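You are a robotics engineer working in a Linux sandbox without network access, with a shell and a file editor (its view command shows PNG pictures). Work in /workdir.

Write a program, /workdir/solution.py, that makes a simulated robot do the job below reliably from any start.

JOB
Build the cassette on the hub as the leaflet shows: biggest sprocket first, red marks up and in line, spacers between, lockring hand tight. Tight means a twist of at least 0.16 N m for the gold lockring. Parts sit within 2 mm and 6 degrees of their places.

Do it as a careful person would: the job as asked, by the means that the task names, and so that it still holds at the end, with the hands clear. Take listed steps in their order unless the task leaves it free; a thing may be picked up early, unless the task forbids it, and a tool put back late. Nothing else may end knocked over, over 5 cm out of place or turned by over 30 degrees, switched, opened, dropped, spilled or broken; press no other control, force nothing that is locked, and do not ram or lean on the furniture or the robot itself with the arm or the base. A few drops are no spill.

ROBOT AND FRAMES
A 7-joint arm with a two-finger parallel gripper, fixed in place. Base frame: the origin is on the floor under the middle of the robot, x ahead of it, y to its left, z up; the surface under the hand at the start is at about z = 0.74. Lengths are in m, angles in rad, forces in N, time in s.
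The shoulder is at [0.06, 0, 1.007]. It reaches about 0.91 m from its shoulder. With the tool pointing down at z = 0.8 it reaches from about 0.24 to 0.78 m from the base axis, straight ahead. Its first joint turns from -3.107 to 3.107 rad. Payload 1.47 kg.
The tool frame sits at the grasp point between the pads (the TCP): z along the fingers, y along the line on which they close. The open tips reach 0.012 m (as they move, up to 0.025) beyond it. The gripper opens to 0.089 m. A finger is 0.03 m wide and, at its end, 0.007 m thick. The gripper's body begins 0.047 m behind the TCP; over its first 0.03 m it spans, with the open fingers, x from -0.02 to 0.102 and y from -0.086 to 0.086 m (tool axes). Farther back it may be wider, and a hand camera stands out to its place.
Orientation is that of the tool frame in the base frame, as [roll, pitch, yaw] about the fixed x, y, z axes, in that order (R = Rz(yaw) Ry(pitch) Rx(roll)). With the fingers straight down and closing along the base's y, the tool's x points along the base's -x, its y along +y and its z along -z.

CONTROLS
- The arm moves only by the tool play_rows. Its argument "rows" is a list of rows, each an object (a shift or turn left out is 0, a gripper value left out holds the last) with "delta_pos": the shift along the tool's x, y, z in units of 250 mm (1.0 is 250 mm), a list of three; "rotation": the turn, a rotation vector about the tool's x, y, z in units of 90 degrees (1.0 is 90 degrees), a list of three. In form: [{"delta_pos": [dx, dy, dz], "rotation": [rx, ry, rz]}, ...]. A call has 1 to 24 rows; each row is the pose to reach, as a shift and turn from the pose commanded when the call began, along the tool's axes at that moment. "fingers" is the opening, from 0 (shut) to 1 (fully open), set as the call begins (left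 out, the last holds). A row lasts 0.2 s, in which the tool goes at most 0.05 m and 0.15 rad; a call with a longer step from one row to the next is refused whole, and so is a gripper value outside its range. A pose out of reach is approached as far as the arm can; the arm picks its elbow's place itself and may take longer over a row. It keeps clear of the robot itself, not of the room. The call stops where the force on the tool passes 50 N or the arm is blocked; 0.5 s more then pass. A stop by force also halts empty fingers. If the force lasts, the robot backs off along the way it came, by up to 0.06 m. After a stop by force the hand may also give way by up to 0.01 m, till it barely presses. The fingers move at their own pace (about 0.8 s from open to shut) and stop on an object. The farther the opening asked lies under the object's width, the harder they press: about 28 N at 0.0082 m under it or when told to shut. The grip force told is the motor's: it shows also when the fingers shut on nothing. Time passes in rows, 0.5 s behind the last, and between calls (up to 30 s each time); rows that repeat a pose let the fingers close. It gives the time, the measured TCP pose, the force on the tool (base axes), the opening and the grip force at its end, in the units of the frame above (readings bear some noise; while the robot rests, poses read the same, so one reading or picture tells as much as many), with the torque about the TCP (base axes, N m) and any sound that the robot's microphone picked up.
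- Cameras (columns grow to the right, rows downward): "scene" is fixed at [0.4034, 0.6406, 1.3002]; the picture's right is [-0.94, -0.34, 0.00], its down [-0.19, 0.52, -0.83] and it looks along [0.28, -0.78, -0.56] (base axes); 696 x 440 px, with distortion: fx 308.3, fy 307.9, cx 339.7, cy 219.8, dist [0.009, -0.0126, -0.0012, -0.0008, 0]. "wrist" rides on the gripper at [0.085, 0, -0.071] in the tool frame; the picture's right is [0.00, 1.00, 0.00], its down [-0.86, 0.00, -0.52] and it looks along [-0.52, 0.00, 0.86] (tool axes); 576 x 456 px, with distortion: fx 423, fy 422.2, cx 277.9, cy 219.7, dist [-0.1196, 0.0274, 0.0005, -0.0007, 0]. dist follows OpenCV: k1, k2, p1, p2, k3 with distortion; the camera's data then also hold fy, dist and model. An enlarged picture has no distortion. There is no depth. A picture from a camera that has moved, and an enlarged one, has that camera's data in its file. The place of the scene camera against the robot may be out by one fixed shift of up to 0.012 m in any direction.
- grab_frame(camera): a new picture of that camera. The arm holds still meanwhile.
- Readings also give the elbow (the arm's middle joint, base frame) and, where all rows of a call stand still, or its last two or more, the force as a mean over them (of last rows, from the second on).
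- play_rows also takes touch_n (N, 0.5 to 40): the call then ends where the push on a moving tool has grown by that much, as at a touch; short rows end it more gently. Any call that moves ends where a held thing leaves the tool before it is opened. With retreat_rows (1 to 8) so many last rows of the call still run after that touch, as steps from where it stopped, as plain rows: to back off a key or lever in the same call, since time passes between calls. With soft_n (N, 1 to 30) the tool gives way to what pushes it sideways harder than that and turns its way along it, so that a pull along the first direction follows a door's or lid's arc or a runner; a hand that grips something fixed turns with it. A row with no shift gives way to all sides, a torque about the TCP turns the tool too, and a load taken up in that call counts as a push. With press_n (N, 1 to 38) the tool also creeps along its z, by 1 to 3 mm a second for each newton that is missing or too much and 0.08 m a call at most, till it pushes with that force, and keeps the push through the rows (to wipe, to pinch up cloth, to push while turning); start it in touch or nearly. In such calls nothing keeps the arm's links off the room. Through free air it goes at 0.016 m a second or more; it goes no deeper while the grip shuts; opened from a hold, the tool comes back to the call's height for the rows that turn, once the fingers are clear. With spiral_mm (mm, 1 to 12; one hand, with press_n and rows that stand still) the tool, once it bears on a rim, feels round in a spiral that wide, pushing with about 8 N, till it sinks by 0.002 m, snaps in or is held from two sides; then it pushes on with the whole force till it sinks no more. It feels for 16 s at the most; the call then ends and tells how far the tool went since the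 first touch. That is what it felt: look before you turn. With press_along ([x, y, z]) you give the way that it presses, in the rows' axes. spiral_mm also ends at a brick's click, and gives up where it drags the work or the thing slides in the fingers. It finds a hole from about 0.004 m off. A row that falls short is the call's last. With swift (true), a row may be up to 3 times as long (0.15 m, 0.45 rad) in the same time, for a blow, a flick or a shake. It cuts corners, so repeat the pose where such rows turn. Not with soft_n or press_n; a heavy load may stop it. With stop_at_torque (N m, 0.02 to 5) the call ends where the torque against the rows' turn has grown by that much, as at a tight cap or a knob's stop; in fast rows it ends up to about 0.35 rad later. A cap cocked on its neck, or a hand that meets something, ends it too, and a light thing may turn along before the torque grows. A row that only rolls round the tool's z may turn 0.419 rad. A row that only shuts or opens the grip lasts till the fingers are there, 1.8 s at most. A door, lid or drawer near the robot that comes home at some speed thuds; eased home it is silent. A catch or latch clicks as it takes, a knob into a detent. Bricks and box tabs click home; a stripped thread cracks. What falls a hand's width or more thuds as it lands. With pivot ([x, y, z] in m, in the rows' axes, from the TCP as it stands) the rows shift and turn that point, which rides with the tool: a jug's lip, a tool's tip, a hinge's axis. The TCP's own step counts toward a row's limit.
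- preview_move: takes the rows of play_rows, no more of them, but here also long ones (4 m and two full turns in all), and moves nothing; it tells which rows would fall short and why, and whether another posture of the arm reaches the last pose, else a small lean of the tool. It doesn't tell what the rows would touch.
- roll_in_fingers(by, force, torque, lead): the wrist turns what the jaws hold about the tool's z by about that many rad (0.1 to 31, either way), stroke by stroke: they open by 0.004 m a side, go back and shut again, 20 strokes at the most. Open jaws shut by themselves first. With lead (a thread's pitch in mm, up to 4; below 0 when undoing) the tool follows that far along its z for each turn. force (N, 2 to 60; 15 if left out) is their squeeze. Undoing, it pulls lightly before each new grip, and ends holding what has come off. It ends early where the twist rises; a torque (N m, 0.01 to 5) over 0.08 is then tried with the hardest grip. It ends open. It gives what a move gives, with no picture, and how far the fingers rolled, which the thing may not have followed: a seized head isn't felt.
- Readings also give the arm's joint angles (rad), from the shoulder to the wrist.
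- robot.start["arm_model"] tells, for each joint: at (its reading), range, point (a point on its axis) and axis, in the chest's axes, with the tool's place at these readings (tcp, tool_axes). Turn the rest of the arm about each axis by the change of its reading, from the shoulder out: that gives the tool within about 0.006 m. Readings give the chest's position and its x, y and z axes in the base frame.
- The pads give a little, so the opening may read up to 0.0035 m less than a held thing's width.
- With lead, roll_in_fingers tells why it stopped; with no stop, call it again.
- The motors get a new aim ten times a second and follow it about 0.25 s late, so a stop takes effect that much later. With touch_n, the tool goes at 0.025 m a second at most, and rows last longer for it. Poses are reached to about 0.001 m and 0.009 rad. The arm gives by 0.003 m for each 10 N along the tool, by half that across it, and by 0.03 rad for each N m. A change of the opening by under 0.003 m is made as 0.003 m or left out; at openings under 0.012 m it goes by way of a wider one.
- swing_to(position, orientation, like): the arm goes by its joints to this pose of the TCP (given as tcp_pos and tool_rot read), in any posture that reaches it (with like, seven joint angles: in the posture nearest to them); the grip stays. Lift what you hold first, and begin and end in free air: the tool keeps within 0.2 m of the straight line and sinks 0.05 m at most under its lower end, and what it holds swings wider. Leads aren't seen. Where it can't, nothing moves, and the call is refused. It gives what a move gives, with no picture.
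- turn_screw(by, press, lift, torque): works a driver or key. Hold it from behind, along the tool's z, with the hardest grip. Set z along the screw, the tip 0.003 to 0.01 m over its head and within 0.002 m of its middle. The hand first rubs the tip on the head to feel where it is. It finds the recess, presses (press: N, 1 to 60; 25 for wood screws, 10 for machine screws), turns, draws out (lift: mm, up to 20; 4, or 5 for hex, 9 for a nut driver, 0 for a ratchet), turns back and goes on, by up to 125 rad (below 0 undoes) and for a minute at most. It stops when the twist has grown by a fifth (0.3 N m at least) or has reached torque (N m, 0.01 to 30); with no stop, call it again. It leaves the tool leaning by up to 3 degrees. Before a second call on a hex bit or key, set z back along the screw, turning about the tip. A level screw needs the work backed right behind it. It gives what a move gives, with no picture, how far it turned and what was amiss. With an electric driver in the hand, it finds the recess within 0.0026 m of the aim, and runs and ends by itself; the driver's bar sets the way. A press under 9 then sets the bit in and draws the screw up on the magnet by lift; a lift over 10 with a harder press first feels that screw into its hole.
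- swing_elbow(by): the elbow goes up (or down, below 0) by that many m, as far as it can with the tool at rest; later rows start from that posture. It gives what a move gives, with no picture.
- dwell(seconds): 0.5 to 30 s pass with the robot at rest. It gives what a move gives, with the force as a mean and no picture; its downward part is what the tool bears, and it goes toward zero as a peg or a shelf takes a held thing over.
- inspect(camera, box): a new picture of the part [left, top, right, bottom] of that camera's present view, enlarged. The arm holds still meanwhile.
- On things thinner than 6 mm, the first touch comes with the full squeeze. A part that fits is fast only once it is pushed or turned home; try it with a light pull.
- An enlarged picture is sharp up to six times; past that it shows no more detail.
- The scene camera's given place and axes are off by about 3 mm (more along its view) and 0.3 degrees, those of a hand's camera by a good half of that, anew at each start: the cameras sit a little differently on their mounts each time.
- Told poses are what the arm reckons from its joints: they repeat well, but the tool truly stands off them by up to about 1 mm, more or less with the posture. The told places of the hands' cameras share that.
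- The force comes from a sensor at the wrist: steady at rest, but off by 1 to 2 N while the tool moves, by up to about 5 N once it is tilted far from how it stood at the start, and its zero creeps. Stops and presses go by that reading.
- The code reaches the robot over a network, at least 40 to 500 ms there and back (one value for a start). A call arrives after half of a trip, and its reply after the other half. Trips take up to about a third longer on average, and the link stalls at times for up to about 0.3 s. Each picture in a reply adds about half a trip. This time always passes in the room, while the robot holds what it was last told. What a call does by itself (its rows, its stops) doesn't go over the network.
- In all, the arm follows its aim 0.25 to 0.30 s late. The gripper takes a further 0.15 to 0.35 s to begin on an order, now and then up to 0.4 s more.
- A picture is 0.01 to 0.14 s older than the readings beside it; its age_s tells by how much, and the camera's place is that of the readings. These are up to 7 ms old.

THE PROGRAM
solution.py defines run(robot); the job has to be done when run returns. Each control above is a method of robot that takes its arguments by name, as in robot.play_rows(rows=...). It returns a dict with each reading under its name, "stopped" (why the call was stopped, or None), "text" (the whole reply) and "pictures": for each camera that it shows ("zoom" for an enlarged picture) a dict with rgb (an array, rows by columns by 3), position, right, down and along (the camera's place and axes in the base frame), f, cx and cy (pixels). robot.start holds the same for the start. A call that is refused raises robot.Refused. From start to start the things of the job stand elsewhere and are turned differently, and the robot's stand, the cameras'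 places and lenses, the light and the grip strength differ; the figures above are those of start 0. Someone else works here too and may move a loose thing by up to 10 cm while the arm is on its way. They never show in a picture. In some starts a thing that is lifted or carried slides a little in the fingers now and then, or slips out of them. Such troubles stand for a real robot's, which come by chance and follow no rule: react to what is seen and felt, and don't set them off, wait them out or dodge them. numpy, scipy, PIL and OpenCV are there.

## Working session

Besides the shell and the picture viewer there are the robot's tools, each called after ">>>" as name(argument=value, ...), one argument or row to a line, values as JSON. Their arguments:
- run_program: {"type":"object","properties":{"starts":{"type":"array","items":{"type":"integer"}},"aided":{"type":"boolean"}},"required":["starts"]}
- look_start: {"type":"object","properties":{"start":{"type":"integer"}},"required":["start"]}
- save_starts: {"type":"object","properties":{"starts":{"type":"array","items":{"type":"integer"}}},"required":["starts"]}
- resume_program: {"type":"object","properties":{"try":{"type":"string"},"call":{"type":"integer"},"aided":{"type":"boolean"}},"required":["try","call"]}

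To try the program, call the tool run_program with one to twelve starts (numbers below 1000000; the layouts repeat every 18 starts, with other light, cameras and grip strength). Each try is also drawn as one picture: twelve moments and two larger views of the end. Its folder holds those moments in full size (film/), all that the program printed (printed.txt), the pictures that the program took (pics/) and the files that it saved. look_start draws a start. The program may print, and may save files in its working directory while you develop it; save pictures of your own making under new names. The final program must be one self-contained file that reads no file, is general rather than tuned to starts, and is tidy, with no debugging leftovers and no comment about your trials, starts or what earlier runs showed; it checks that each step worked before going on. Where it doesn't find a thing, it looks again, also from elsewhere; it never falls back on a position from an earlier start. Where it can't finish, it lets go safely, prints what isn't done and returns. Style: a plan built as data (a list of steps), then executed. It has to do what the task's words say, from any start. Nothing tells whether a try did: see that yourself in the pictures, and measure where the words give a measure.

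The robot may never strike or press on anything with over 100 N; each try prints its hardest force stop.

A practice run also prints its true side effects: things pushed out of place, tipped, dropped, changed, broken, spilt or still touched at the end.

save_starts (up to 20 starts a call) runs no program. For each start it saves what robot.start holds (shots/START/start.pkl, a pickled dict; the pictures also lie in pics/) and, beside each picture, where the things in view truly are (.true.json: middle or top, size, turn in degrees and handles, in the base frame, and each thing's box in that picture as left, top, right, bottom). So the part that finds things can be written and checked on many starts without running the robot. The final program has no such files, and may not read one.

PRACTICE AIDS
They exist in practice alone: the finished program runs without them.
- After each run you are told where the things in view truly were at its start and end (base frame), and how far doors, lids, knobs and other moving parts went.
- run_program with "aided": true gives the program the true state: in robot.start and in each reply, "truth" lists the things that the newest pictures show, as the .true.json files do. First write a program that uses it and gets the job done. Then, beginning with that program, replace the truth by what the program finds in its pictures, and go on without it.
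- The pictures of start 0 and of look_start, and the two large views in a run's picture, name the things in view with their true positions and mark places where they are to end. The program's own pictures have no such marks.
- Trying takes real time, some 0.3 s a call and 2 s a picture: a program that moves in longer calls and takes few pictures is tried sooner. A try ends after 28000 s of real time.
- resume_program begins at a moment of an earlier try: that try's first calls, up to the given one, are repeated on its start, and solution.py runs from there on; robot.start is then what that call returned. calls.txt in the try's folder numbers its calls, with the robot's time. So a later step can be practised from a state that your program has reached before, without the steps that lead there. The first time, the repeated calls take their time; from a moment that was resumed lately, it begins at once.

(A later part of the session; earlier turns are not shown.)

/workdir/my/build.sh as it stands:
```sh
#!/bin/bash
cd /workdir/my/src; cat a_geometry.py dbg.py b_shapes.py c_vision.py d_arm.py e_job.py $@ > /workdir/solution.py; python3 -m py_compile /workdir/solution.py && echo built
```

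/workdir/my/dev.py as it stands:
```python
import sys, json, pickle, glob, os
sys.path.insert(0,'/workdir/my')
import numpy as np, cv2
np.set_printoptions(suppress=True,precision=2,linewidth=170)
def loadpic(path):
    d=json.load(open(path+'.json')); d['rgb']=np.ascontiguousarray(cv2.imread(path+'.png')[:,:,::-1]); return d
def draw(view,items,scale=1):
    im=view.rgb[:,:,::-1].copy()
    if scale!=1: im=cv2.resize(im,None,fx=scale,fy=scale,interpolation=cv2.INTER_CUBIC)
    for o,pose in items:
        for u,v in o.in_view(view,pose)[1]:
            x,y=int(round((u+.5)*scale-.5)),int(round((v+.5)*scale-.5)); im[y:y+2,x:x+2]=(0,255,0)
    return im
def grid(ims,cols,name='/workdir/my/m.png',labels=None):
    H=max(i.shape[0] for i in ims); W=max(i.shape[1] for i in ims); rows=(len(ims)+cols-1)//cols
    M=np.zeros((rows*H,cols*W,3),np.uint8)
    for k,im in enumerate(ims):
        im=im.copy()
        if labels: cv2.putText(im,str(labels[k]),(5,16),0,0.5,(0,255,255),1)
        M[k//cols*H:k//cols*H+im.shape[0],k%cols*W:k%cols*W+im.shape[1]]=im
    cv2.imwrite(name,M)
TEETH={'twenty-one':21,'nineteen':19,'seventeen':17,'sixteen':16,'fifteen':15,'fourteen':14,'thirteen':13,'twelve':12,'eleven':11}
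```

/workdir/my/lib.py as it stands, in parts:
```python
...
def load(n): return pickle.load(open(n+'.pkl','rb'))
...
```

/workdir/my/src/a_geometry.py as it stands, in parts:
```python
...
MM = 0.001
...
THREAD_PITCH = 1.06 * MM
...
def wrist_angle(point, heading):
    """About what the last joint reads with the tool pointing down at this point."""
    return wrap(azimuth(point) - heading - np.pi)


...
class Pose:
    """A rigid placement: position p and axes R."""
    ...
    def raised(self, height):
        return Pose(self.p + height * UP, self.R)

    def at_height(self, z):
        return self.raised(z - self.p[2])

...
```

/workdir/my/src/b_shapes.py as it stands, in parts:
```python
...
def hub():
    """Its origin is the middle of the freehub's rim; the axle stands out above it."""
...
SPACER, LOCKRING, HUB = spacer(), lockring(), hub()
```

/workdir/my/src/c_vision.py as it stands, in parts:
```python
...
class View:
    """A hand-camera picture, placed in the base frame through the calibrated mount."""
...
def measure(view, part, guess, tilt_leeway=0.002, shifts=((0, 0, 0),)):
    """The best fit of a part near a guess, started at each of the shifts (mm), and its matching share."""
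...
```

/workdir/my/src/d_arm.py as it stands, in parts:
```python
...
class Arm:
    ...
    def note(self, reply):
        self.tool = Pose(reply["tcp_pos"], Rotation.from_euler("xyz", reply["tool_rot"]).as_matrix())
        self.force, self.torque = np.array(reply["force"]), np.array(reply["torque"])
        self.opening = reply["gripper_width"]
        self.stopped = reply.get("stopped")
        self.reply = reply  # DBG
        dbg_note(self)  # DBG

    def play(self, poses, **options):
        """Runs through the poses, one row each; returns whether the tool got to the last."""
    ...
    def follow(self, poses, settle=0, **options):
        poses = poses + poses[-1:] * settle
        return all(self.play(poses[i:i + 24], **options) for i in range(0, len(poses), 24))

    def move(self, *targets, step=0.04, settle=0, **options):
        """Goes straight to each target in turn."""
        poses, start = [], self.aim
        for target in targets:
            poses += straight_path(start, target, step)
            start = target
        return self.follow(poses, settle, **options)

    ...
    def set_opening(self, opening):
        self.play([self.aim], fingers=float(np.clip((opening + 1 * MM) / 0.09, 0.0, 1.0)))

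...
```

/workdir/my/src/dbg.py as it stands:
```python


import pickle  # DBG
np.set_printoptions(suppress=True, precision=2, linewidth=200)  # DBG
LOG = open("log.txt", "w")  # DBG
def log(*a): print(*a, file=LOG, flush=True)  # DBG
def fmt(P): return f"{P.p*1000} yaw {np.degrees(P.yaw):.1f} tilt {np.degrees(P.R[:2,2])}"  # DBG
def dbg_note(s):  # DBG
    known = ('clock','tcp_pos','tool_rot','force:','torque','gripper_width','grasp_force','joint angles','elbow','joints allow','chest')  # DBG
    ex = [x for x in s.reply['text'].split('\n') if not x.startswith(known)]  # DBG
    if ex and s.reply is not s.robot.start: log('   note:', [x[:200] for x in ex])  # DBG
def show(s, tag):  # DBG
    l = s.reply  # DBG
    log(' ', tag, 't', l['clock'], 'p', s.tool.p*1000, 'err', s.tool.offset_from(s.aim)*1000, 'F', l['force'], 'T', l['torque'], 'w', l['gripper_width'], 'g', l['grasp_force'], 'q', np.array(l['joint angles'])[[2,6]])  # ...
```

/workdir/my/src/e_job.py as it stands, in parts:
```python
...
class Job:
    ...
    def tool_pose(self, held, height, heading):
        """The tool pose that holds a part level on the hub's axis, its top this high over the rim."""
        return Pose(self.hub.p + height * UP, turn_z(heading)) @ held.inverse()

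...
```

```bash
cd /workdir; cat my/src/x1.py my/src/x2.py my/ld.py my/mont.py; ls runs | tail -20; tail -12 runs/016_start3/calls.txt; tail -12 runs/016_start1/calls.txt; tail -25 runs/016_start1/log.txt
```

```text
def run(robot):
    arm = Arm(robot)
    arm.swing(Pose([0.45, -0.1, 1.0], pointing_down(-np.pi/2)))
    T0 = arm.look().tool; C = [arm.aim]
    log('swing', (C[0].inverse() @ T0).p * 1000)
    def go(tag, rows, **kw):
        rows = rows + rows[-1:] * 3
        arm.note(robot.play_rows(rows=[dict(delta_pos=[x / 250 for x in r[:3]], rotation=[x / 90 for x in r[3:]]) for r in rows], **kw))
        C[0] = C[0] @ Pose(np.array(rows[-1][:3]) * MM, Rotation.from_rotvec(np.radians(rows[-1][3:])).as_matrix())
        d = C[0].inverse() @ arm.tool; m = T0.inverse() @ arm.tool
        log(tag, 'meas-cmd (tool)', d.p * 1000, np.degrees(Rotation.from_matrix(d.R).as_rotvec()), 'abs', m.p * 1000)
    for i in range(4): go('x+0.3', [[0.3, 0, 0, 0, 0, 0]])
    go('x-1.2', [[-1.2, 0, 0, 0, 0, 0]])
    go('x+7', [[7, 0, 0, 0, 0, 0]])
    go('rot8', [[0, 0, 0, 0, 0, 8]])
    go('x+3', [[3, 0, 0, 0, 0, 0]])
    go('rot-8', [[0, 0, 0, 0, 0, -8]])
    go('x-3', [[-3, 0, 0, 0, 0, 0]])
    go('rot8+x10', [[10, 0, 0, 0, 0, 8]])
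    go('rot-8-x10', [[-10, 0, 0, 0, 0, -8]])
    go('rot24+x30', [[10, 0, 0, 0, 0, 8], [20, 0, 0, 0, 0, 16], [30, 0, 0, 0, 0, 24]])
    go('rot-24+x30', [[-10, 0, 0, 0, 0, -8], [-20, 0, 0, 0, 0, -16], [-30, 0, 0, 0, 0, -24]])
    go('tilt', [[0, 0, 0, 0, 2, 0]])
    go('z10', [[0, 0, 10, 0, 0, 0]])
    go('tilt-', [[0, 0, 0, 0, -2, 0]])
    go('z-10', [[0, 0, -10, 0, 0, 0]])
    go('touch', [[0.3, 0.3, 5.3, 0, 0, 0]], touch_n=10)
    go('soft', [[0.3, 0.3, 5.3, 0, 0, 0]], soft_n=3)
    go('pivot', [[0, 0, 0, 0, 0.5, 0]], pivot=[0, 0, 0.02])


def run(robot):
    arm = Arm(robot)
    z0 = arm.tool.p[2] - 4.97 * MM; p0 = arm.tool.p.copy(); y0 = arm.tool.yaw
    def press(n, steps, tag=''):
        rows = []
        for dx, dy, dyaw in steps:
            d = arm.tool.inverse() @ arm.tool.nudged(np.array([dx * MM, dy * MM, 0, 0, 0, np.radians(dyaw)]))
            rows.append(dict(delta_pos=(d.p / .25).tolist(), rotation=(Rotation.from_matrix(d.R).as_rotvec() / (np.pi / 2)).tolist()))
        arm.note(robot.play_rows(rows=rows, press_n=n, press_along=(-UP @ arm.tool.R).tolist()))
        arm.aim = arm.tool
        log('press', n, tag, 'h %.1f' % ((arm.tool.p[2] - z0) * 1000), (arm.tool.p - p0)[:2] * 1000, 'yaw %.1f' % np.degrees(wrap(arm.tool.yaw - y0)), arm.force, arm.torque, arm.reply['clock'], arm.stopped)
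    press(4, [(0, 0, 0)] * 10)
    for a in (1, 1, -3, -1, 2): press(4, [(0, 0, a)] * 5, f'yaw {a}')
    for d in ((-1, 0), (2, 0), (-1, 1), (0, -2), (0, 1)): press(4, [(*d, 0)] * 5, f'xy {d}')
    arm.look()
from dev import *
os.chdir('/tmp')
for f in ('a_geometry','dbg','b_shapes','c_vision','d_arm','e_job'):
    exec(open(f'/workdir/my/src/{f}.py').read())
os.chdir('/workdir')
def log(*a): print(*a)
def truth(s):
    T={}
    for f in glob.glob(f'/workdir/shots/{s}/pics/*.true.json'):
        for t in json.load(open(f))['things']: T[(t['name'],tuple(t['centre']))]=t
    return list(T.values())
import sys, cv2, numpy as np
out=sys.argv[1]; cols=int(sys.argv[2]); scale=float(sys.argv[3]); files=sys.argv[4:]
ims=[]
for f in files:
    im=cv2.imread(f)
    if scale!=1: im=cv2.resize(im,None,fx=scale,fy=scale,interpolation=cv2.INTER_CUBIC if scale>1 else cv2.INTER_AREA)
    cv2.putText(im,f.split('/')[-1][:-4],(5,16),0,0.5,(0,255,0),1); ims.append(im)
H=max(i.shape[0] for i in ims); W=max(i.shape[1] for i in ims)
rows=(len(ims)+cols-1)//cols
M=np.zeros((rows*H,cols*W,3),np.uint8)
for k,im in enumerate(ims): M[k//cols*H:k//cols*H+im.shape[0],k%cols*W:k%cols*W+im.shape[1]]=im
cv2.imwrite(out,M)
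013_start5
013_start6
013_start7
013_start8
014_start10
014_start11
014_start12
014_start13
014_start14
014_start15
014_start16
014_start17
014_start9
015_start1
015_start3
016_start1
016_start3
017_start0
018_start3
019_start3
351 497.8 s play_rows
352 497.9 s grab_frame
353 498.8 s play_rows
354 500.4 s play_rows
355 501.8 s play_rows
356 501.9 s grab_frame
357 503.3 s play_rows
358 506.1 s play_rows
359 506.2 s grab_frame
360 508.2 s play_rows
361 508.3 s grab_frame
362 509.8 s play_rows
334 484.1 s play_rows
335 484.2 s grab_frame
336 485.2 s play_rows
337 486.8 s play_rows
338 488.4 s play_rows
339 488.4 s grab_frame
340 489.9 s play_rows
341 493.0 s play_rows
342 493.1 s grab_frame
343 495.0 s play_rows
344 495.1 s grab_frame
345 496.6 s play_rows
  insert 0.3 seat -0.1 t 476.1 p [595.8 256.4 878.3] err [ 0.35 -0.36  1.37  1.14  0.17  2.04] F [-1.5, -1.2, 3.6] T [0.06, -0.1, -0.02] w 0.0469 g 28.1 q [ 0.83 -1.25]
   note: ['mean force: [-1.11, -0.76, 1.74]']
   note: ['mean force: [-0.97, -0.71, 0.57]']
  hub [595.63 256.42 859.04] yaw -134.9 tilt [ 0. -0.] 0.7377010583877563 moved [ 0.06 -0.16 -0.17]
  seated -0.6199999999999921 expected -0.11999999999999533 score 0.45401700850477084 others 0.4159201883984087
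===== screw the lockring tight
   note: ['mean force: [-1.08, -0.59, 0.6]']
  grip: cost 8.1 wrists -68 -94 lean 0 gap 5.8 dist 154
   note: ['mean force: [-0.76, -0.71, 0.22]']
  above t 484.1 p [566.2 105.3 805.9] err [-0.46  0.19 -0.35 -2.25 -1.22  1.74] F [-0.9, -0.7, 0.5] T [0.1, -0.13, 0.0] w 0.0495 g 0.1 q [ 0.73 -0.87]
  close 0.9403232336044312 [565.39 104.79 761.72] yaw -0.0 tilt [-0.01 -0.  ] 0.8043321371078491 True moved [-1.27 -0.31  2.22]
  grip: cost 7.2 wrists -68 -94 lean 0 gap 6.1 dist 155
  down t 486.8 p [565.6 104.8 779.5] err [ 0.21  0.01 -0.97 -2.25 -1.22  1.74] F [-1.1, -0.9, 0.5] T [0.14, -0.16, 0.0] w 0.0495 g 0.0 q [ 0.69 -0.83]
   note: ['mean force: [-0.84, -0.72, 0.74]']
  grip t 488.4 p [565.8 104.9 780.7] err [ 0.41  0.11  0.23 -2.59 -3.19  1.74] F [-0.7, -0.9, 0.8] T [0.13, -0.11, 0.0] w 0.0389 g 28.5 q [ 0.69 -0.83]
  in hand [-0.59 -0.42 18.9 ] was [-0.14 -0.45 18.98] [565.47 104.49 761.24] yaw 0.1 tilt [ 0.07 -0.12] 0.7997831106185913
   note: ['mean force: [-0.81, -0.68, 0.55]']
  sight t 493.0 p [620.3 212.7 916. ] err [-0.15  0.14  0.06  4.18 -4.95 -1.39] F [-0.8, -0.9, 0.5] T [0.14, -0.11, 0.0] w 0.0389 g 28.3 q [ 0.86 -1.43]
  hub [595.58 256.32 859.06] yaw -134.8 tilt [ 0.01 -0.01] 0.7335149049758911 moved [-0.05 -0.1   0.02]
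  in hand [-0.45 -0.43 18.81] was [-0.59 -0.42 18.9 ] [620.59 212.57 896.9 ] yaw 39.9 tilt [ 0.06 -0.46] 0.7592759728431702
   note: ['mean force: [-0.75, -0.57, 0.43]']
  over t 495.0 p [595.1 256.8 904.5] err [-0.43 -0.15 -0.37 -2.13 -1.53 -1.43] F [-0.8, -0.5, 0.5] T [0.08, -0.12, 0.0] w 0.0389 g 28.1 q [ 0.89 -1.32]
  in hand [-0.46 -0.42 18.79] was [-0.45 -0.43 18.81] [595.51 256.56 885.75] yaw 39.9 tilt [-0.19 -0.04] 0.7628584504127502
  hover t 496.6 p [595.2 257.1 892.4] err [-0.34  0.13 -0.46 -1.32 -2.9  -1.43] F [-0.6, -0.7, 0.7] T [0.12, -0.14, 0.0] w 0.0389 g 27.8 q [ 0.88 -1.31]
  off axis [-0.29  0.1  14.54]
```

View /workdir/start0/pics/000_scene.png

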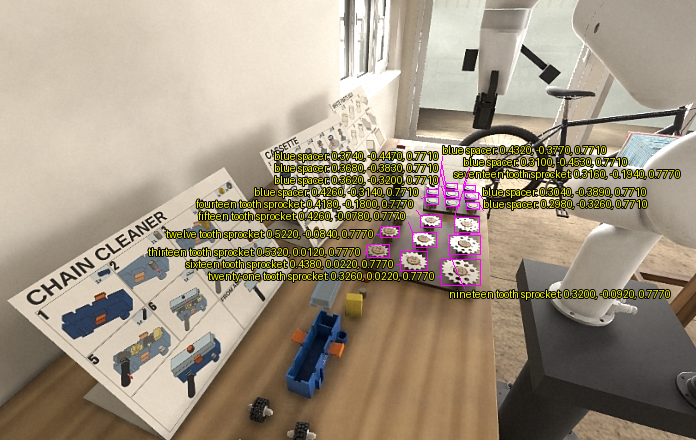

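```bash
cd /workdir; ls runs/016_start1 runs/016_start1/film; ls runs/016_start1/pics | tail -8; python3 - <<'E'
import pickle,numpy as np
for s in (1,3):
    d=pickle.load(open(f'runs/016_start{s}/state.pkl','rb'))
    for x in d: print(np.round(x,5).tolist())
E
cat runs/016_start1/printed.txt | tail -30; python3 -c "
import json,glob
for f in glob.glob('shots/1/pics/*.true.json'):
    for t in json.load(open(f))['things']:
        if 'lock' in t['name'] or 'hub' in t['name']: print(t)
"
```

```text
runs/016_start1:
calls.txt
film
film.png
log.txt
pics
printed.txt
solution.py
state.pkl

runs/016_start1/film:
00_0s.png
01_25s.png
02_49s.png
03_77s.png
04_102s.png
05_129s.png
06_162s.png
07_203s.png
08_253s.png
09_330s.png
10_410s.png
11_497s.png
380_wrist.json
380_wrist.png
384_wrist.json
384_wrist.png
387_wrist.json
387_wrist.png
389_wrist.json
389_wrist.png
[0.59558, 0.25632, 0.85906]
[[-0.7045, 0.7097, 0.0], [-0.7097, -0.7045, -0.0], [-0.0, 0.0, 1.0]]
[-0.00046, -0.00042, 0.01879]
[[0.17189, 0.9851, -0.00641], [0.9851, -0.17185, 0.00674], [0.00554, -0.00747, -0.99996]]
6.97958
[0.08498, 0.00083, -0.06931]
[[-0.00105, -0.85614, -0.51674], [1.0, -0.00196, 0.00122], [-0.00206, -0.51674, 0.85614]]
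[0.59554, 0.25697, 0.89286]
[[-0.50003, 0.86596, 0.00904], [0.86599, 0.50006, -0.00218], [-0.00641, 0.00674, -0.99996]]
[0.7719, 0.22036, 0.86041]
[[-0.7161, 0.698, 0.0], [-0.698, -0.7161, -0.0], [-0.0, 0.0, 1.0]]
[-0.00475, 0.00025, 0.0182]
[[0.948, -0.16785, 0.27042], [-0.17564, -0.98444, 0.00468], [0.26543, -0.05193, -0.96273]]
0.52562
[0.08601, 0.00051, -0.07096]
[[-0.00021, -0.85689, -0.51551], [1.0, 0.00024, -0.00081], [0.00082, -0.51551, 0.85689]]
[0.77145, 0.22056, 0.89421]
[[0.90425, 0.34202, 0.25565], [0.33047, -0.93968, 0.08826], [0.27042, 0.00468, -0.96273]]
```

```bash
cd /workdir; python3 my/mont.py /tmp/m.png 2 1 runs/016_start1/pics/380_wrist.png runs/016_start1/pics/384_wrist.png runs/016_start1/pics/387_wrist.png runs/016_start1/pics/389_wrist.png; grep -rh "lock" shots/*/pics/*.true.json | head -3 | cut -c1-200; python3 - <<'E'
import json,glob
n=0
for f in glob.glob('/workdir/shots/*/pics/*.true.json'):
    for t in json.load(open(f))['things']:
        if ('lock' in t['name'] or 'hub' in t['name']) and n<4: print(f,t); n+=1
E
```

```text
(no output)
```

View /tmp/m.png

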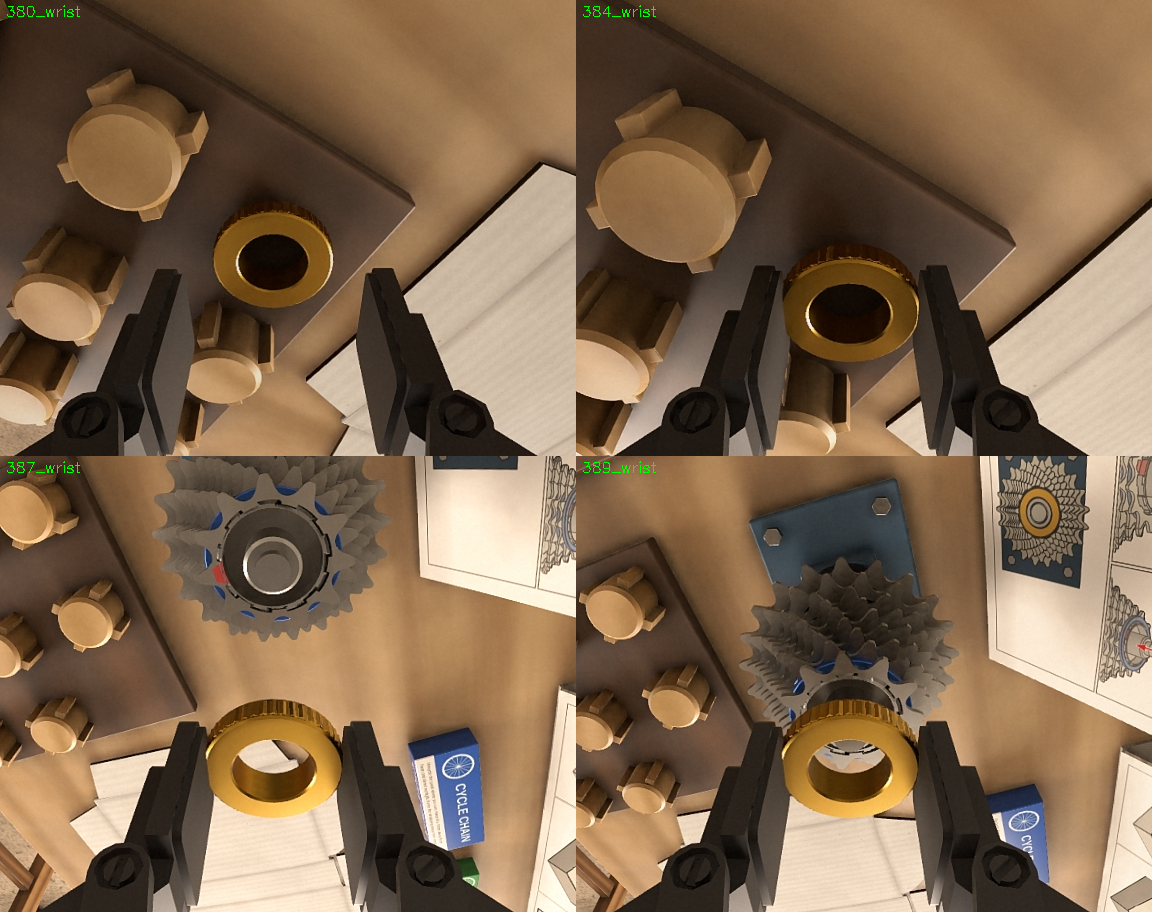

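```bash
cd /workdir/my; cat > src/x3.py <<'E'


def run(robot):
    job = Job(robot); arm = job.arm
    d = pickle.load(open('/workdir/runs/016_start1/state.pkl', 'rb'))
    job.hub = Pose(d[0], d[1]); held = Pose(d[2], d[3]); yaw = d[4]; arm.mount = Pose(d[5], d[6]); arm.aim = Pose(d[7], d[8])
    def height(): return (arm.tool @ held).p[2] - job.hub.p[2]
    def tr():
        r = robot.grab_frame(camera='wrist')
        log('   truth', [(t['name'], t.get('centre'), t.get('turn')) for t in r['truth'] if 'lock' in t['name'] or 'eleven' in t['name']] if isinstance(r['truth'], list) else r['truth'])
    tr()
    # start position of the wrist
    w = wrist_angle(arm.aim.p, arm.aim.heading)
    y0 = yaw + (w + 2.4); y1 = y0 - 4.8
    arm.follow([job.tool_pose(held, 16 * MM, y) for y in np.linspace(yaw, y0, 12)], settle=1)
    show(arm, 'wound')
    arm.move(job.tool_pose(held, 6 * MM, y0), step=0.001, touch_n=4)
    show(arm, f'touch h {height()*1000:.2f}'); tr()
    h = height()
    total = 0
    for stroke in range(12):
        done = False
        for k in range(4):
            ys = np.linspace(y0 - 1.2 * k, y0 - 1.2 * (k + 1), 10)[1:]
            h = (arm.aim @ held).p[2] - job.hub.p[2]
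            poses = [job.tool_pose(held, h, y) for y in ys]; poses += poses[-1:] * 3
            ok = arm.play(poses, press_n=3, stop_at_torque=0.4)
            arm.aim = arm.aim.at_height(arm.tool.p[2])
            total += 1.2
            show(arm, f'stroke {stroke}.{k} total {total:.1f} h {height()*1000:.2f}')
            if arm.stopped: done = True; break
        tr()
        if done: break
        arm.set_opening(LOCKRING.width + 8 * MM)
        h = height()
        arm.follow([job.tool_pose(held, h, y) for y in np.linspace(y1, y0, 36)[1:]], settle=1)
        arm.set_opening(LOCKRING.width - 12 * MM)
        show(arm, 'regrip')
    for i in range(3):
        arm.note(robot.dwell(seconds=1)); show(arm, 'dwell')
    arm.set_opening(LOCKRING.width + 8 * MM)
    show(arm, 'open'); tr()
    arm.move(arm.aim.raised(0.05))
    tr()
E
./build.sh x3.py
```

```text
built
```

>>> resume_program(
  try="016_start1",
  call=345,
  aided=true,
)

```text
start 1: the program ran to its end; ended at 683 s after 76 calls; force stops 0; side effects: none; picture: runs/020_start1/film.png
truly, at the start (base frame, m): twenty-one tooth sprocket middle [0.183, 0.34, 0.777], turned -61.0 degrees; blue spacer middle [0.4, 0.101, 0.771], turned -43.0 degrees; nineteen tooth sprocket middle [0.262, 0.258, 0.777], turned -58.0 degrees; blue spacer middle [0.447, 0.058, 0.771], turned -43.0 degrees; seventeen tooth sprocket middle [0.334, 0.186, 0.777], turned -22.0 degrees; blue spacer middle [0.494, 0.015, 0.771], turned -43.0 degrees; sixteen tooth sprocket middle [0.259, 0.422, 0.777], turned -72.0 degrees; blue spacer middle [0.443, 0.149, 0.771], turned -43.0 degrees; fifteen tooth sprocket middle [0.324, 0.345, 0.777], turned -37.0 degrees; blue spacer middle [0.491, 0.105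, 0.771], turned -43.0 degrees; fourteen tooth sprocket middle [0.393, 0.27, 0.777], turned -28.0 degrees; blue spacer middle [0.538, 0.062, 0.771], turned -43.0 degrees; thirteen tooth sprocket middle [0.33, 0.484, 0.777], turned -66.0 degrees; blue spacer middle [0.487, 0.196, 0.771], turned -43.0 degrees; twelve tooth sprocket middle [0.393, 0.412, 0.777], turned -75.0 degrees; blue spacer middle [0.534, 0.152, 0.771], turned -43.0 degrees
truly, at the end (base frame, m): twenty-one tooth sprocket middle [0.595, 0.256, 0.825], turned -44.0 degrees; blue spacer middle [0.596, 0.255, 0.852], turned -62.0 degrees; nineteen tooth sprocket middle [0.595, 0.256, 0.829], turned -44.0 degrees; seventeen tooth sprocket middle [0.595, 0.256, 0.833], turned -46.0 degrees; blue spacer middle [0.596, 0.255, 0.856], turned -62.0 degrees; sixteen tooth sprocket middle [0.596, 0.256, 0.837], turned -46.0 degrees; fifteen tooth sprocket middle [0.595, 0.256, 0.842], turned -45.0 degrees; fourteen tooth sprocket middle [0.595, 0.256, 0.846], turned -45.0 degrees; thirteen tooth sprocket middle [0.595, 0.256, 0.85], turned -46.0 degrees; twelve tooth sprocket middle [0.595, 0.256, 0.854], turned -46.0 degrees; eleven tooth sprocket middle [0.596, 0.257, 0.86], turned -43.0 degrees; gold lockring middle [0.596, 0.256, 0.863], turned -19.0 degrees; leaflet middle [0.628, 0.486, 0.873], turned -49.0 degrees; spacer board middle [0.49, 0.106, 0.757], turned -43.0 degrees; white parts box lid flap middle [0.629, 0.053, 0.741], turned to 0.0 degrees (shut 90.0, open 0.0); white parts box right lid wing middle [0.76, 0.069, 0.741], turned to 0.0 degrees (shut 90.0, open 0.0)
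truly, parts that move: white parts box lid flap turns from 90 (shut) to 0 (open) degrees: 0 at the start, 0 to 0 on the way, 0 at the end; white parts box right lid wing turns from 90 (shut) to 0 (open) degrees: 0 at the start, 0 to 0 on the way, 0 at the end
```

```bash
cd /workdir; grep -v "mean force" runs/020_start1/log.txt | cut -c1-250
```

```text
   truth []
  wound t 500.0 p [595.3 256.4 893.6] err [ 0.19 -0.37 -0.26  0.64 -0.81 -2.39] F [-1.4, -1.1, 0.3] T [0.1, -0.12, -0.36] w 0.0389 g 28.0 q [ 1.   -2.01]
   note: ["stopped in row 4: the force on the tool changed by as much as was asked; the commanded pose now lies on the row's line, as far along as the tool got"]
   not arrived [ 0.19 -0.37  9.74 -0.31 -0.52 -0.39] stopped in row 4: the force on the tool changed by as much as was asked; the commanded pose now lies on the row's line, as far along as the tool got
  touch h 15.74 t 501.3 p [595.3 256.4 893.6] err [ 0.19 -0.37  0.   -0.31 -0.52 -0.39] F [-0.8, -0.7, 1.0] T [0.12, -0.12, -0.3] w 0.0389 g 27.6 q [ 1.   -2.02]
   truth []
  stroke 0.0 total 1.2 h 15.54 t 504.5 p [595.8 256.3 893.4] err [-0.03 -0.63  0.   -0.6   0.1   9.61] F [-1.3, -0.7, 3.0] T [0.09, -0.13, -0.01] w 0.0389 g 28.1 q [ 0.76 -0.92]
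  stroke 0.1 total 2.4 h 15.44 t 507.5 p [595.8 256.3 893.3] err [-0.43 -0.01  0.   -0.12  0.6  11.61] F [-1.1, -1.1, 3.3] T [0.1, -0.09, -0.03] w 0.0389 g 28.2 q [0.53 0.18]
  stroke 0.2 total 3.6 h 15.24 t 510.6 p [595.4 256.1 893.1] err [-0.41  0.39  0.   -2.43  3.05 12.63] F [-0.8, -0.9, 3.2] T [0.09, -0.09, -0.04] w 0.0389 g 27.8 q [0.31 1.29]
  stroke 0.3 total 4.8 h 14.94 t 513.8 p [595.  256.  892.8] err [-0.09  0.11  0.    3.82  2.63 11.64] F [-1.1, -0.3, 3.3] T [0.12, -0.11, 0.0] w 0.0389 g 28.4 q [0.1  2.41]
   truth []
  regrip t 524.6 p [595.  256.2 892.2] err [-0.11 -0.57 -0.3   1.02 -3.02 -2.38] F [-0.4, 0.2, 1.0] T [0.08, -0.1, 0.0] w 0.0393 g 28.4 q [ 0.91 -2.05]
  stroke 1.0 total 6.0 h 14.14 t 527.7 p [595.5 256.3 892. ] err [-0.33 -0.63  0.    1.16  3.25  5.59] F [-1.1, -0.7, 3.5] T [0.09, -0.13, 0.01] w 0.0393 g 27.8 q [ 0.68 -0.96]
  stroke 1.1 total 7.2 h 13.94 t 530.7 p [595.7 256.1 891.8] err [-0.53 -0.21  0.    0.78  1.03 -3.4 ] F [-3.9, -1.7, 4.3] T [0.06, -0.07, 0.02] w 0.0393 g 28.2 q [0.45 0.16]
  stroke 1.2 total 8.4 h 13.74 t 533.7 p [595.4 255.8 891.6] err [-0.41  0.09  0.    1.24 -0.36 -3.4 ] F [-0.9, -0.4, 1.0] T [0.09, -0.14, -0.04] w 0.0393 g 27.8 q [0.23 1.28]
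  stroke 1.3 total 9.6 h 13.54 t 536.8 p [595.  256.2 891.4] err [-0.09  0.31  0.    1.23 -3.89 -0.42] F [-0.2, -0.4, 1.6] T [0.13, -0.14, -0.04] w 0.0393 g 27.7 q [0.03 2.4 ]
   truth []
  regrip t 547.8 p [595.1 256.1 890.9] err [-0.01 -0.67 -0.1  -0.31 -0.52  0.61] F [-1.7, -1.9, 1.1] T [0.05, -0.12, 0.0] w 0.0393 g 27.6 q [ 0.83 -2.09]
  stroke 2.0 total 10.8 h 12.84 t 550.9 p [595.2 256.4 890.7] err [-0.63 -0.53  0.   -0.67  1.1  -3.4 ] F [-3.2, -2.2, 2.5] T [0.07, -0.19, 0.01] w 0.0393 g 28.1 q [ 0.6  -0.98]
  stroke 2.1 total 12.0 h 12.64 t 553.9 p [595.5 256.3 890.5] err [-0.73 -0.01  0.    0.78  1.03 -6.4 ] F [-4.2, -2.3, 3.2] T [0.07, -0.05, 0.03] w 0.0393 g 27.6 q [0.38 0.14]
  stroke 2.2 total 13.2 h 12.34 t 556.9 p [595.7 256.3 890.2] err [-0.11  0.59  0.    2.7  -1.72 -1.41] F [-2.1, 1.8, 2.7] T [0.13, -0.08, 0.02] w 0.0393 g 27.7 q [0.17 1.25]
  stroke 2.3 total 14.4 h 12.14 t 560.0 p [595.4 256.2 890. ] err [ 0.31  0.31  0.    1.97 -2.03 -0.4 ] F [-1.1, -0.4, 3.2] T [0.11, -0.1, -0.01] w 0.0393 g 27.9 q [-0.04  2.38]
   truth []
  regrip t 571.2 p [595.5 255.6 888.7] err [ 0.39 -1.17 -0.8   1.31 -2.06 -0.38] F [0.3, -1.7, 0.7] T [0.02, -0.1, -0.01] w 0.0393 g 28.1 q [ 0.77 -2.12]
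  stroke 3.0 total 15.6 h 10.64 t 574.2 p [595.2 256.1 888.5] err [-0.63 -0.83  0.   -3.59 -0.12 -1.39] F [-3.5, -3.4, 3.4] T [0.1, -0.13, 0.04] w 0.0393 g 28.1 q [ 0.54 -1.  ]
  stroke 3.1 total 16.8 h 10.44 t 577.2 p [595.1 256.8 888.3] err [-1.13  0.49  0.   -2.32  2.87 -0.38] F [-3.8, -1.7, 3.1] T [0.02, -0.05, 0.03] w 0.0393 g 28.1 q [0.32 0.12]
  stroke 3.2 total 18.0 h 10.24 t 580.3 p [595.6 256.6 888.1] err [-0.21  0.89  0.    1.11  3.88 -3.38] F [-1.5, 2.3, 3.3] T [-0.05, -0.06, -0.01] w 0.0393 g 28.2 q [0.12 1.24]
  stroke 3.3 total 19.2 h 9.85 t 583.3 p [595.8 255.9 887.7] err [ 0.71  0.01  0.    5.13 -2.22 -0.39] F [1.4, 2.4, 1.9] T [0.16, -0.01, 0.01] w 0.0393 g 28.3 q [-0.08  2.36]
   truth []
  regrip t 594.6 p [594.8 255.7 885.3] err [-0.31 -1.07 -1.5  -0.69  1.68 -0.4 ] F [-2.0, -2.6, 0.9] T [-0.02, -0.11, 0.0] w 0.0389 g 27.1 q [ 0.73 -2.13]
  stroke 4.0 total 20.4 h 7.04 t 597.6 p [594.7 256.3 884.9] err [-1.13 -0.63  0.    1.15  3.25  7.59] F [-4.6, -3.7, 2.9] T [0.06, -0.17, 0.03] w 0.0389 g 26.5 q [ 0.5  -1.02]
  stroke 4.1 total 21.6 h 6.64 t 600.6 p [595.4 257.  884.5] err [-0.83  0.69  0.   -3.72 -1.15  6.63] F [-5.5, -2.9, 3.9] T [0.04, -0.12, 0.02] w 0.0389 g 26.9 q [0.29 0.1 ]
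  stroke 4.2 total 22.8 h 6.64 t 603.7 p [596.  256.5 884.5] err [ 0.19  0.79  0.   -2.41  3.06  0.63] F [-2.2, 1.7, 3.1] T [0.09, -0.16, -0.02] w 0.0389 g 27.1 q [0.08 1.23]
  stroke 4.3 total 24.0 h 6.34 t 606.7 p [595.8 255.6 884.2] err [ 0.71 -0.29  0.    3.09  0.75  1.62] F [-0.1, 1.6, 3.7] T [0.06, -0.07, 0.03] w 0.0389 g 27.4 q [-0.12  2.34]
   truth []
  regrip t 617.9 p [595.3 254.6 883.2] err [ 0.19 -2.17  0.9  -3.18  0.36 -4.41] F [-2.6, -3.8, 4.9] T [-0.09, -0.02, -0.09] w 0.0416 g 27.6 q [ 0.67 -2.15]
  stroke 5.0 total 25.2 h 5.64 t 622.1 p [595.  254.6 883.5] err [-0.83 -2.33  0.   -2.83  2.94  1.58] F [-4.0, -4.9, 3.1] T [0.06, 0.05, 0.12] w 0.0389 g 27.4 q [ 0.45 -1.03]
  stroke 5.1 total 26.4 h 5.75 t 626.4 p [593.8 256.1 883.6] err [-2.43 -0.21  0.    0.84  5.5   6.58] F [-5.5, -2.1, 2.6] T [0.04, -0.18, 0.15] w 0.0389 g 27.6 q [0.25 0.08]
  stroke 5.2 total 27.6 h 5.74 t 630.6 p [594.9 257.9 883.6] err [-0.91  2.19  0.    1.24 -0.35  7.6 ] F [-2.3, 2.3, 2.4] T [0.15, -0.07, 0.15] w 0.0389 g 27.8 q [0.04 1.21]
  stroke 5.3 total 28.8 h 5.54 t 633.6 p [596.4 257.3 883.4] err [ 1.31  1.41  0.   -1.35 -5.    6.57] F [0.8, 2.7, 3.8] T [0.03, -0.24, 0.1] w 0.0389 g 27.6 q [-0.16  2.33]
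   truth []
  regrip t 644.9 p [595.7 254.5 883.1] err [ 0.59 -2.27 -0.1  -6.26 -2.9  -0.44] F [-2.7, -4.0, 5.4] T [-0.09, 0.01, -0.08] w 0.0416 g 28.0 q [ 0.64 -2.16]
  stroke 6.0 total 30.0 h 7.15 t 648.4 p [594.9 254.5 885. ] err [-0.93 -2.43  0.   -5.82  2.7   3.58] F [-4.7, -4.9, 2.8] T [0.03, 0.08, 0.07] w 0.0389 g 27.8 q [ 0.42 -1.04]
  stroke 6.1 total 31.2 h 7.04 t 653.0 p [593.6 256.3 884.9] err [-2.63 -0.01  0.   -0.54  3.73 11.6 ] F [-5.8, -1.6, 2.5] T [-0.01, 0.0, 0.18] w 0.0389 g 27.6 q [0.22 0.07]
  stroke 6.2 total 32.4 h 6.95 t 657.6 p [595.2 256.3 884.8] err [-0.61  0.59  0.    7.87 -3.77 10.54] F [-2.6, 1.8, 2.9] T [0.1, -0.12, 0.21] w 0.0393 g 27.8 q [0.02 1.19]
  stroke 6.3 total 33.6 h 6.94 t 661.5 p [595.6 255.4 884.8] err [ 0.51 -0.49  0.   -1.74 -0.54  1.6 ] F [-1.4, 0.8, 3.9] T [0.02, -0.09, 0.15] w 0.0393 g 27.7 q [-0.18  2.33]
   truth []
  regrip t 672.9 p [595.8 255.7 885. ] err [ 0.69 -1.07  0.9  -1.85 -2.15  0.6 ] F [-2.4, -2.2, 4.2] T [-0.05, -0.04, -0.01] w 0.0389 g 28.1 q [ 0.62 -2.17]
   note: ['stopped in row 6: the torque grew by the amount asked; the commanded pose is now the measured one']
   not arrived [ -0.43  -1.33   0.8   -4.61   1.53 645.58] stopped in row 6: the torque grew by the amount asked; the commanded pose is now the measured one
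  stroke 7.0 total 34.8 h 7.04 t 675.4 p [595.4 255.6 884.9] err [0. 0. 0. 0. 0. 0.] F [0.1, -1.0, 1.3] T [0.01, -0.09, -0.1] w 0.0389 g 27.9 q [ 0.52 -1.65]
   truth []
  dwell t 677.1 p [595.4 255.6 884.9] err [0. 0. 0. 0. 0. 0.] F [0.0, -0.9, 0.8] T [0.0, -0.1, -0.1] w 0.0389 g 27.7 q [ 0.52 -1.66]
  dwell t 678.7 p [595.4 255.6 884.9] err [ 0.  0.  0.  0. -0.  2.] F [-0.6, -1.3, 0.7] T [0.02, -0.12, -0.1] w 0.0389 g 27.4 q [ 0.52 -1.66]
  dwell t 680.3 p [595.4 255.6 884.9] err [ 0.  0.  0.  0. -0.  2.] F [-0.3, -1.2, 0.6] T [0.05, -0.13, -0.08] w 0.0389 g 28.2 q [ 0.52 -1.66]
  open t 681.5 p [595.4 255.6 884.8] err [ 0.   0.  -0.1  0.  -0.   2. ] F [-0.9, 0.0, 0.8] T [0.0, -0.13, 0.0] w 0.0479 g 0.0 q [ 0.52 -1.66]
   truth []
   truth []
```

```bash
cd /workdir/my; cat > src/x3.py <<'E'


def run(robot):
    job = Job(robot); arm = job.arm
    d = pickle.load(open('/workdir/runs/016_start1/state.pkl', 'rb'))
    job.hub = Pose(d[0], d[1]); held = Pose(d[2], d[3]); yaw = d[4]; arm.mount = Pose(d[5], d[6])
    arm.aim = job.tool_pose(held, 27 * MM, yaw); show(arm, 'start')
    def height(): return (arm.tool @ held).p[2] - job.hub.p[2]
    def tr():
        r = robot.grab_frame(camera='wrist'); v = View(r['pictures']['wrist'], arm.mount)
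        pose, share = measure(v, LOCKRING, v.tool @ held, tilt_leeway=0.02, shifts=((0,0,0),(0,0,-2),(0,0,2)))
        log('   seen', (pose.p - job.hub.p) * 1000, np.degrees(pose.R[:2, 2]), share, 'truth', [(t['name'], t.get('centre'), t.get('turn')) for t in r['truth'] if 'lock' in t['name'] or 'eleven' in t['name']])
    tr()
    w = wrist_angle(arm.aim.p, arm.aim.heading)
    y0 = yaw + (w + 2.4); y1 = y0 - 4.8
    arm.follow([job.tool_pose(held, 22 * MM, y) for y in np.linspace(yaw, y0, 12)], settle=1)
    show(arm, 'wound')
    for h in (20, 18, 17, 16, 15, 14):
        arm.move(job.tool_pose(held, h * MM, y0), step=0.001, settle=3)
        show(arm, f'down {h} h {height()*1000:.2f}')
        if arm.force[2] > 3: break
    tr()
    h *= MM
    total = 0; done = 0
    for stroke in range(10):
        n = 4 if stroke < 5 else 16
        for k in range(n):
            a = 4.8 / n
            ts = np.linspace(0, a, 10 if n == 4 else 4)[1:]
            poses = [job.tool_pose(held, h - THREAD_PITCH * t / 2 / np.pi, y0 - a * k - t) for t in ts]; poses += poses[-1:] * 3
            h -= THREAD_PITCH * a / 2 / np.pi
            ok = arm.play(poses)
            total += a
            show(arm, f'stroke {stroke}.{k} total {total:.1f} h {height()*1000:.2f}')
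            if arm.torque[2] > 0.25: done += 1
            if done > 3: break
        tr()
        if done > 3: break
        arm.set_opening(LOCKRING.width + 8 * MM)
        show(arm, 'open')
        arm.follow([job.tool_pose(held, h, y) for y in np.linspace(y1, y0, 36)[1:]], settle=1)
        arm.set_opening(LOCKRING.width - 12 * MM)
        show(arm, 'regrip')
    for i in range(2):
        arm.note(robot.dwell(seconds=1)); show(arm, 'dwell')
    arm.set_opening(LOCKRING.width + 8 * MM)
    show(arm, 'open'); tr()
    arm.move(arm.aim.raised(0.05))
    r = robot.grab_frame(camera='wrist'); log(r['truth'])
E
./build.sh x3.py
```

```text
built
```

>>> resume_program(
  try="016_start1",
  call=344,
  aided=true,
)

```text
start 1: the program ran to its end; ended at 763 s after 129 calls; force stops 0; side effects: none; picture: runs/021_start1/film.png
truly, at the start (base frame, m): twenty-one tooth sprocket middle [0.183, 0.34, 0.777], turned -61.0 degrees; blue spacer middle [0.4, 0.101, 0.771], turned -43.0 degrees; nineteen tooth sprocket middle [0.262, 0.258, 0.777], turned -58.0 degrees; blue spacer middle [0.447, 0.058, 0.771], turned -43.0 degrees; seventeen tooth sprocket middle [0.334, 0.186, 0.777], turned -22.0 degrees; blue spacer middle [0.494, 0.015, 0.771], turned -43.0 degrees; sixteen tooth sprocket middle [0.259, 0.422, 0.777], turned -72.0 degrees; blue spacer middle [0.443, 0.149, 0.771], turned -43.0 degrees; fifteen tooth sprocket middle [0.324, 0.345, 0.777], turned -37.0 degrees; blue spacer middle [0.491, 0.105, 0.771], turned -43.0 degrees; fourteen tooth sprocket middle [0.393, 0.27, 0.777], turned -28.0 degrees; blue spacer middle [0.538, 0.062, 0.771], turned -43.0 degrees; thirteen tooth sprocket middle [0.33, 0.484, 0.777],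 turned -66.0 degrees; blue spacer middle [0.487, 0.196, 0.771], turned -43.0 degrees; twelve tooth sprocket middle [0.393, 0.412, 0.777], turned -75.0 degrees; blue spacer middle [0.534, 0.152, 0.771], turned -43.0 degrees
truly, at the end (base frame, m): twenty-one tooth sprocket middle [0.595, 0.256, 0.825], turned -44.0 degrees; nineteen tooth sprocket middle [0.595, 0.256, 0.829], turned -44.0 degrees; seventeen tooth sprocket middle [0.595, 0.256, 0.833], turned -45.0 degrees; blue spacer middle [0.596, 0.255, 0.856], turned -62.0 degrees; sixteen tooth sprocket middle [0.596, 0.256, 0.837], turned -46.0 degrees; fifteen tooth sprocket middle [0.596, 0.256, 0.842], turned -45.0 degrees; fourteen tooth sprocket middle [0.596, 0.256, 0.846], turned -44.0 degrees; thirteen tooth sprocket middle [0.595, 0.256, 0.85], turned -45.0 degrees; twelve tooth sprocket middle [0.596, 0.257, 0.854], turned -45.0 degrees; eleven tooth sprocket middle [0.595, 0.256, 0.858], turned -47.0 degrees; gold lockring middle [0.595, 0.257, 0.862], turned 111.0 degrees; leaflet middle [0.628, 0.486, 0.873], turned -49.0 degrees; spacer board middle [0.49, 0.106, 0.757], turned -43.0 degrees; white parts box lid flap middle [0.629, 0.053, 0.741], turned to 0.0 degrees (shut 90.0, open 0.0); white parts box right lid wing middle [0.76, 0.069, 0.741], turned to 0.0 degrees (shut 90.0, open 0.0); chain carton middle [0.831, 0.134, 0.75], turned -42.0 degrees
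truly, parts that move: white parts box lid flap turns from 90 (shut) to 0 (open) degrees: 0 at the start, 0 to 0 on the way, 0 at the end; white parts box right lid wing turns from 90 (shut) to 0 (open) degrees: 0 at the start, 0 to 0 on the way, 0 at the end
```

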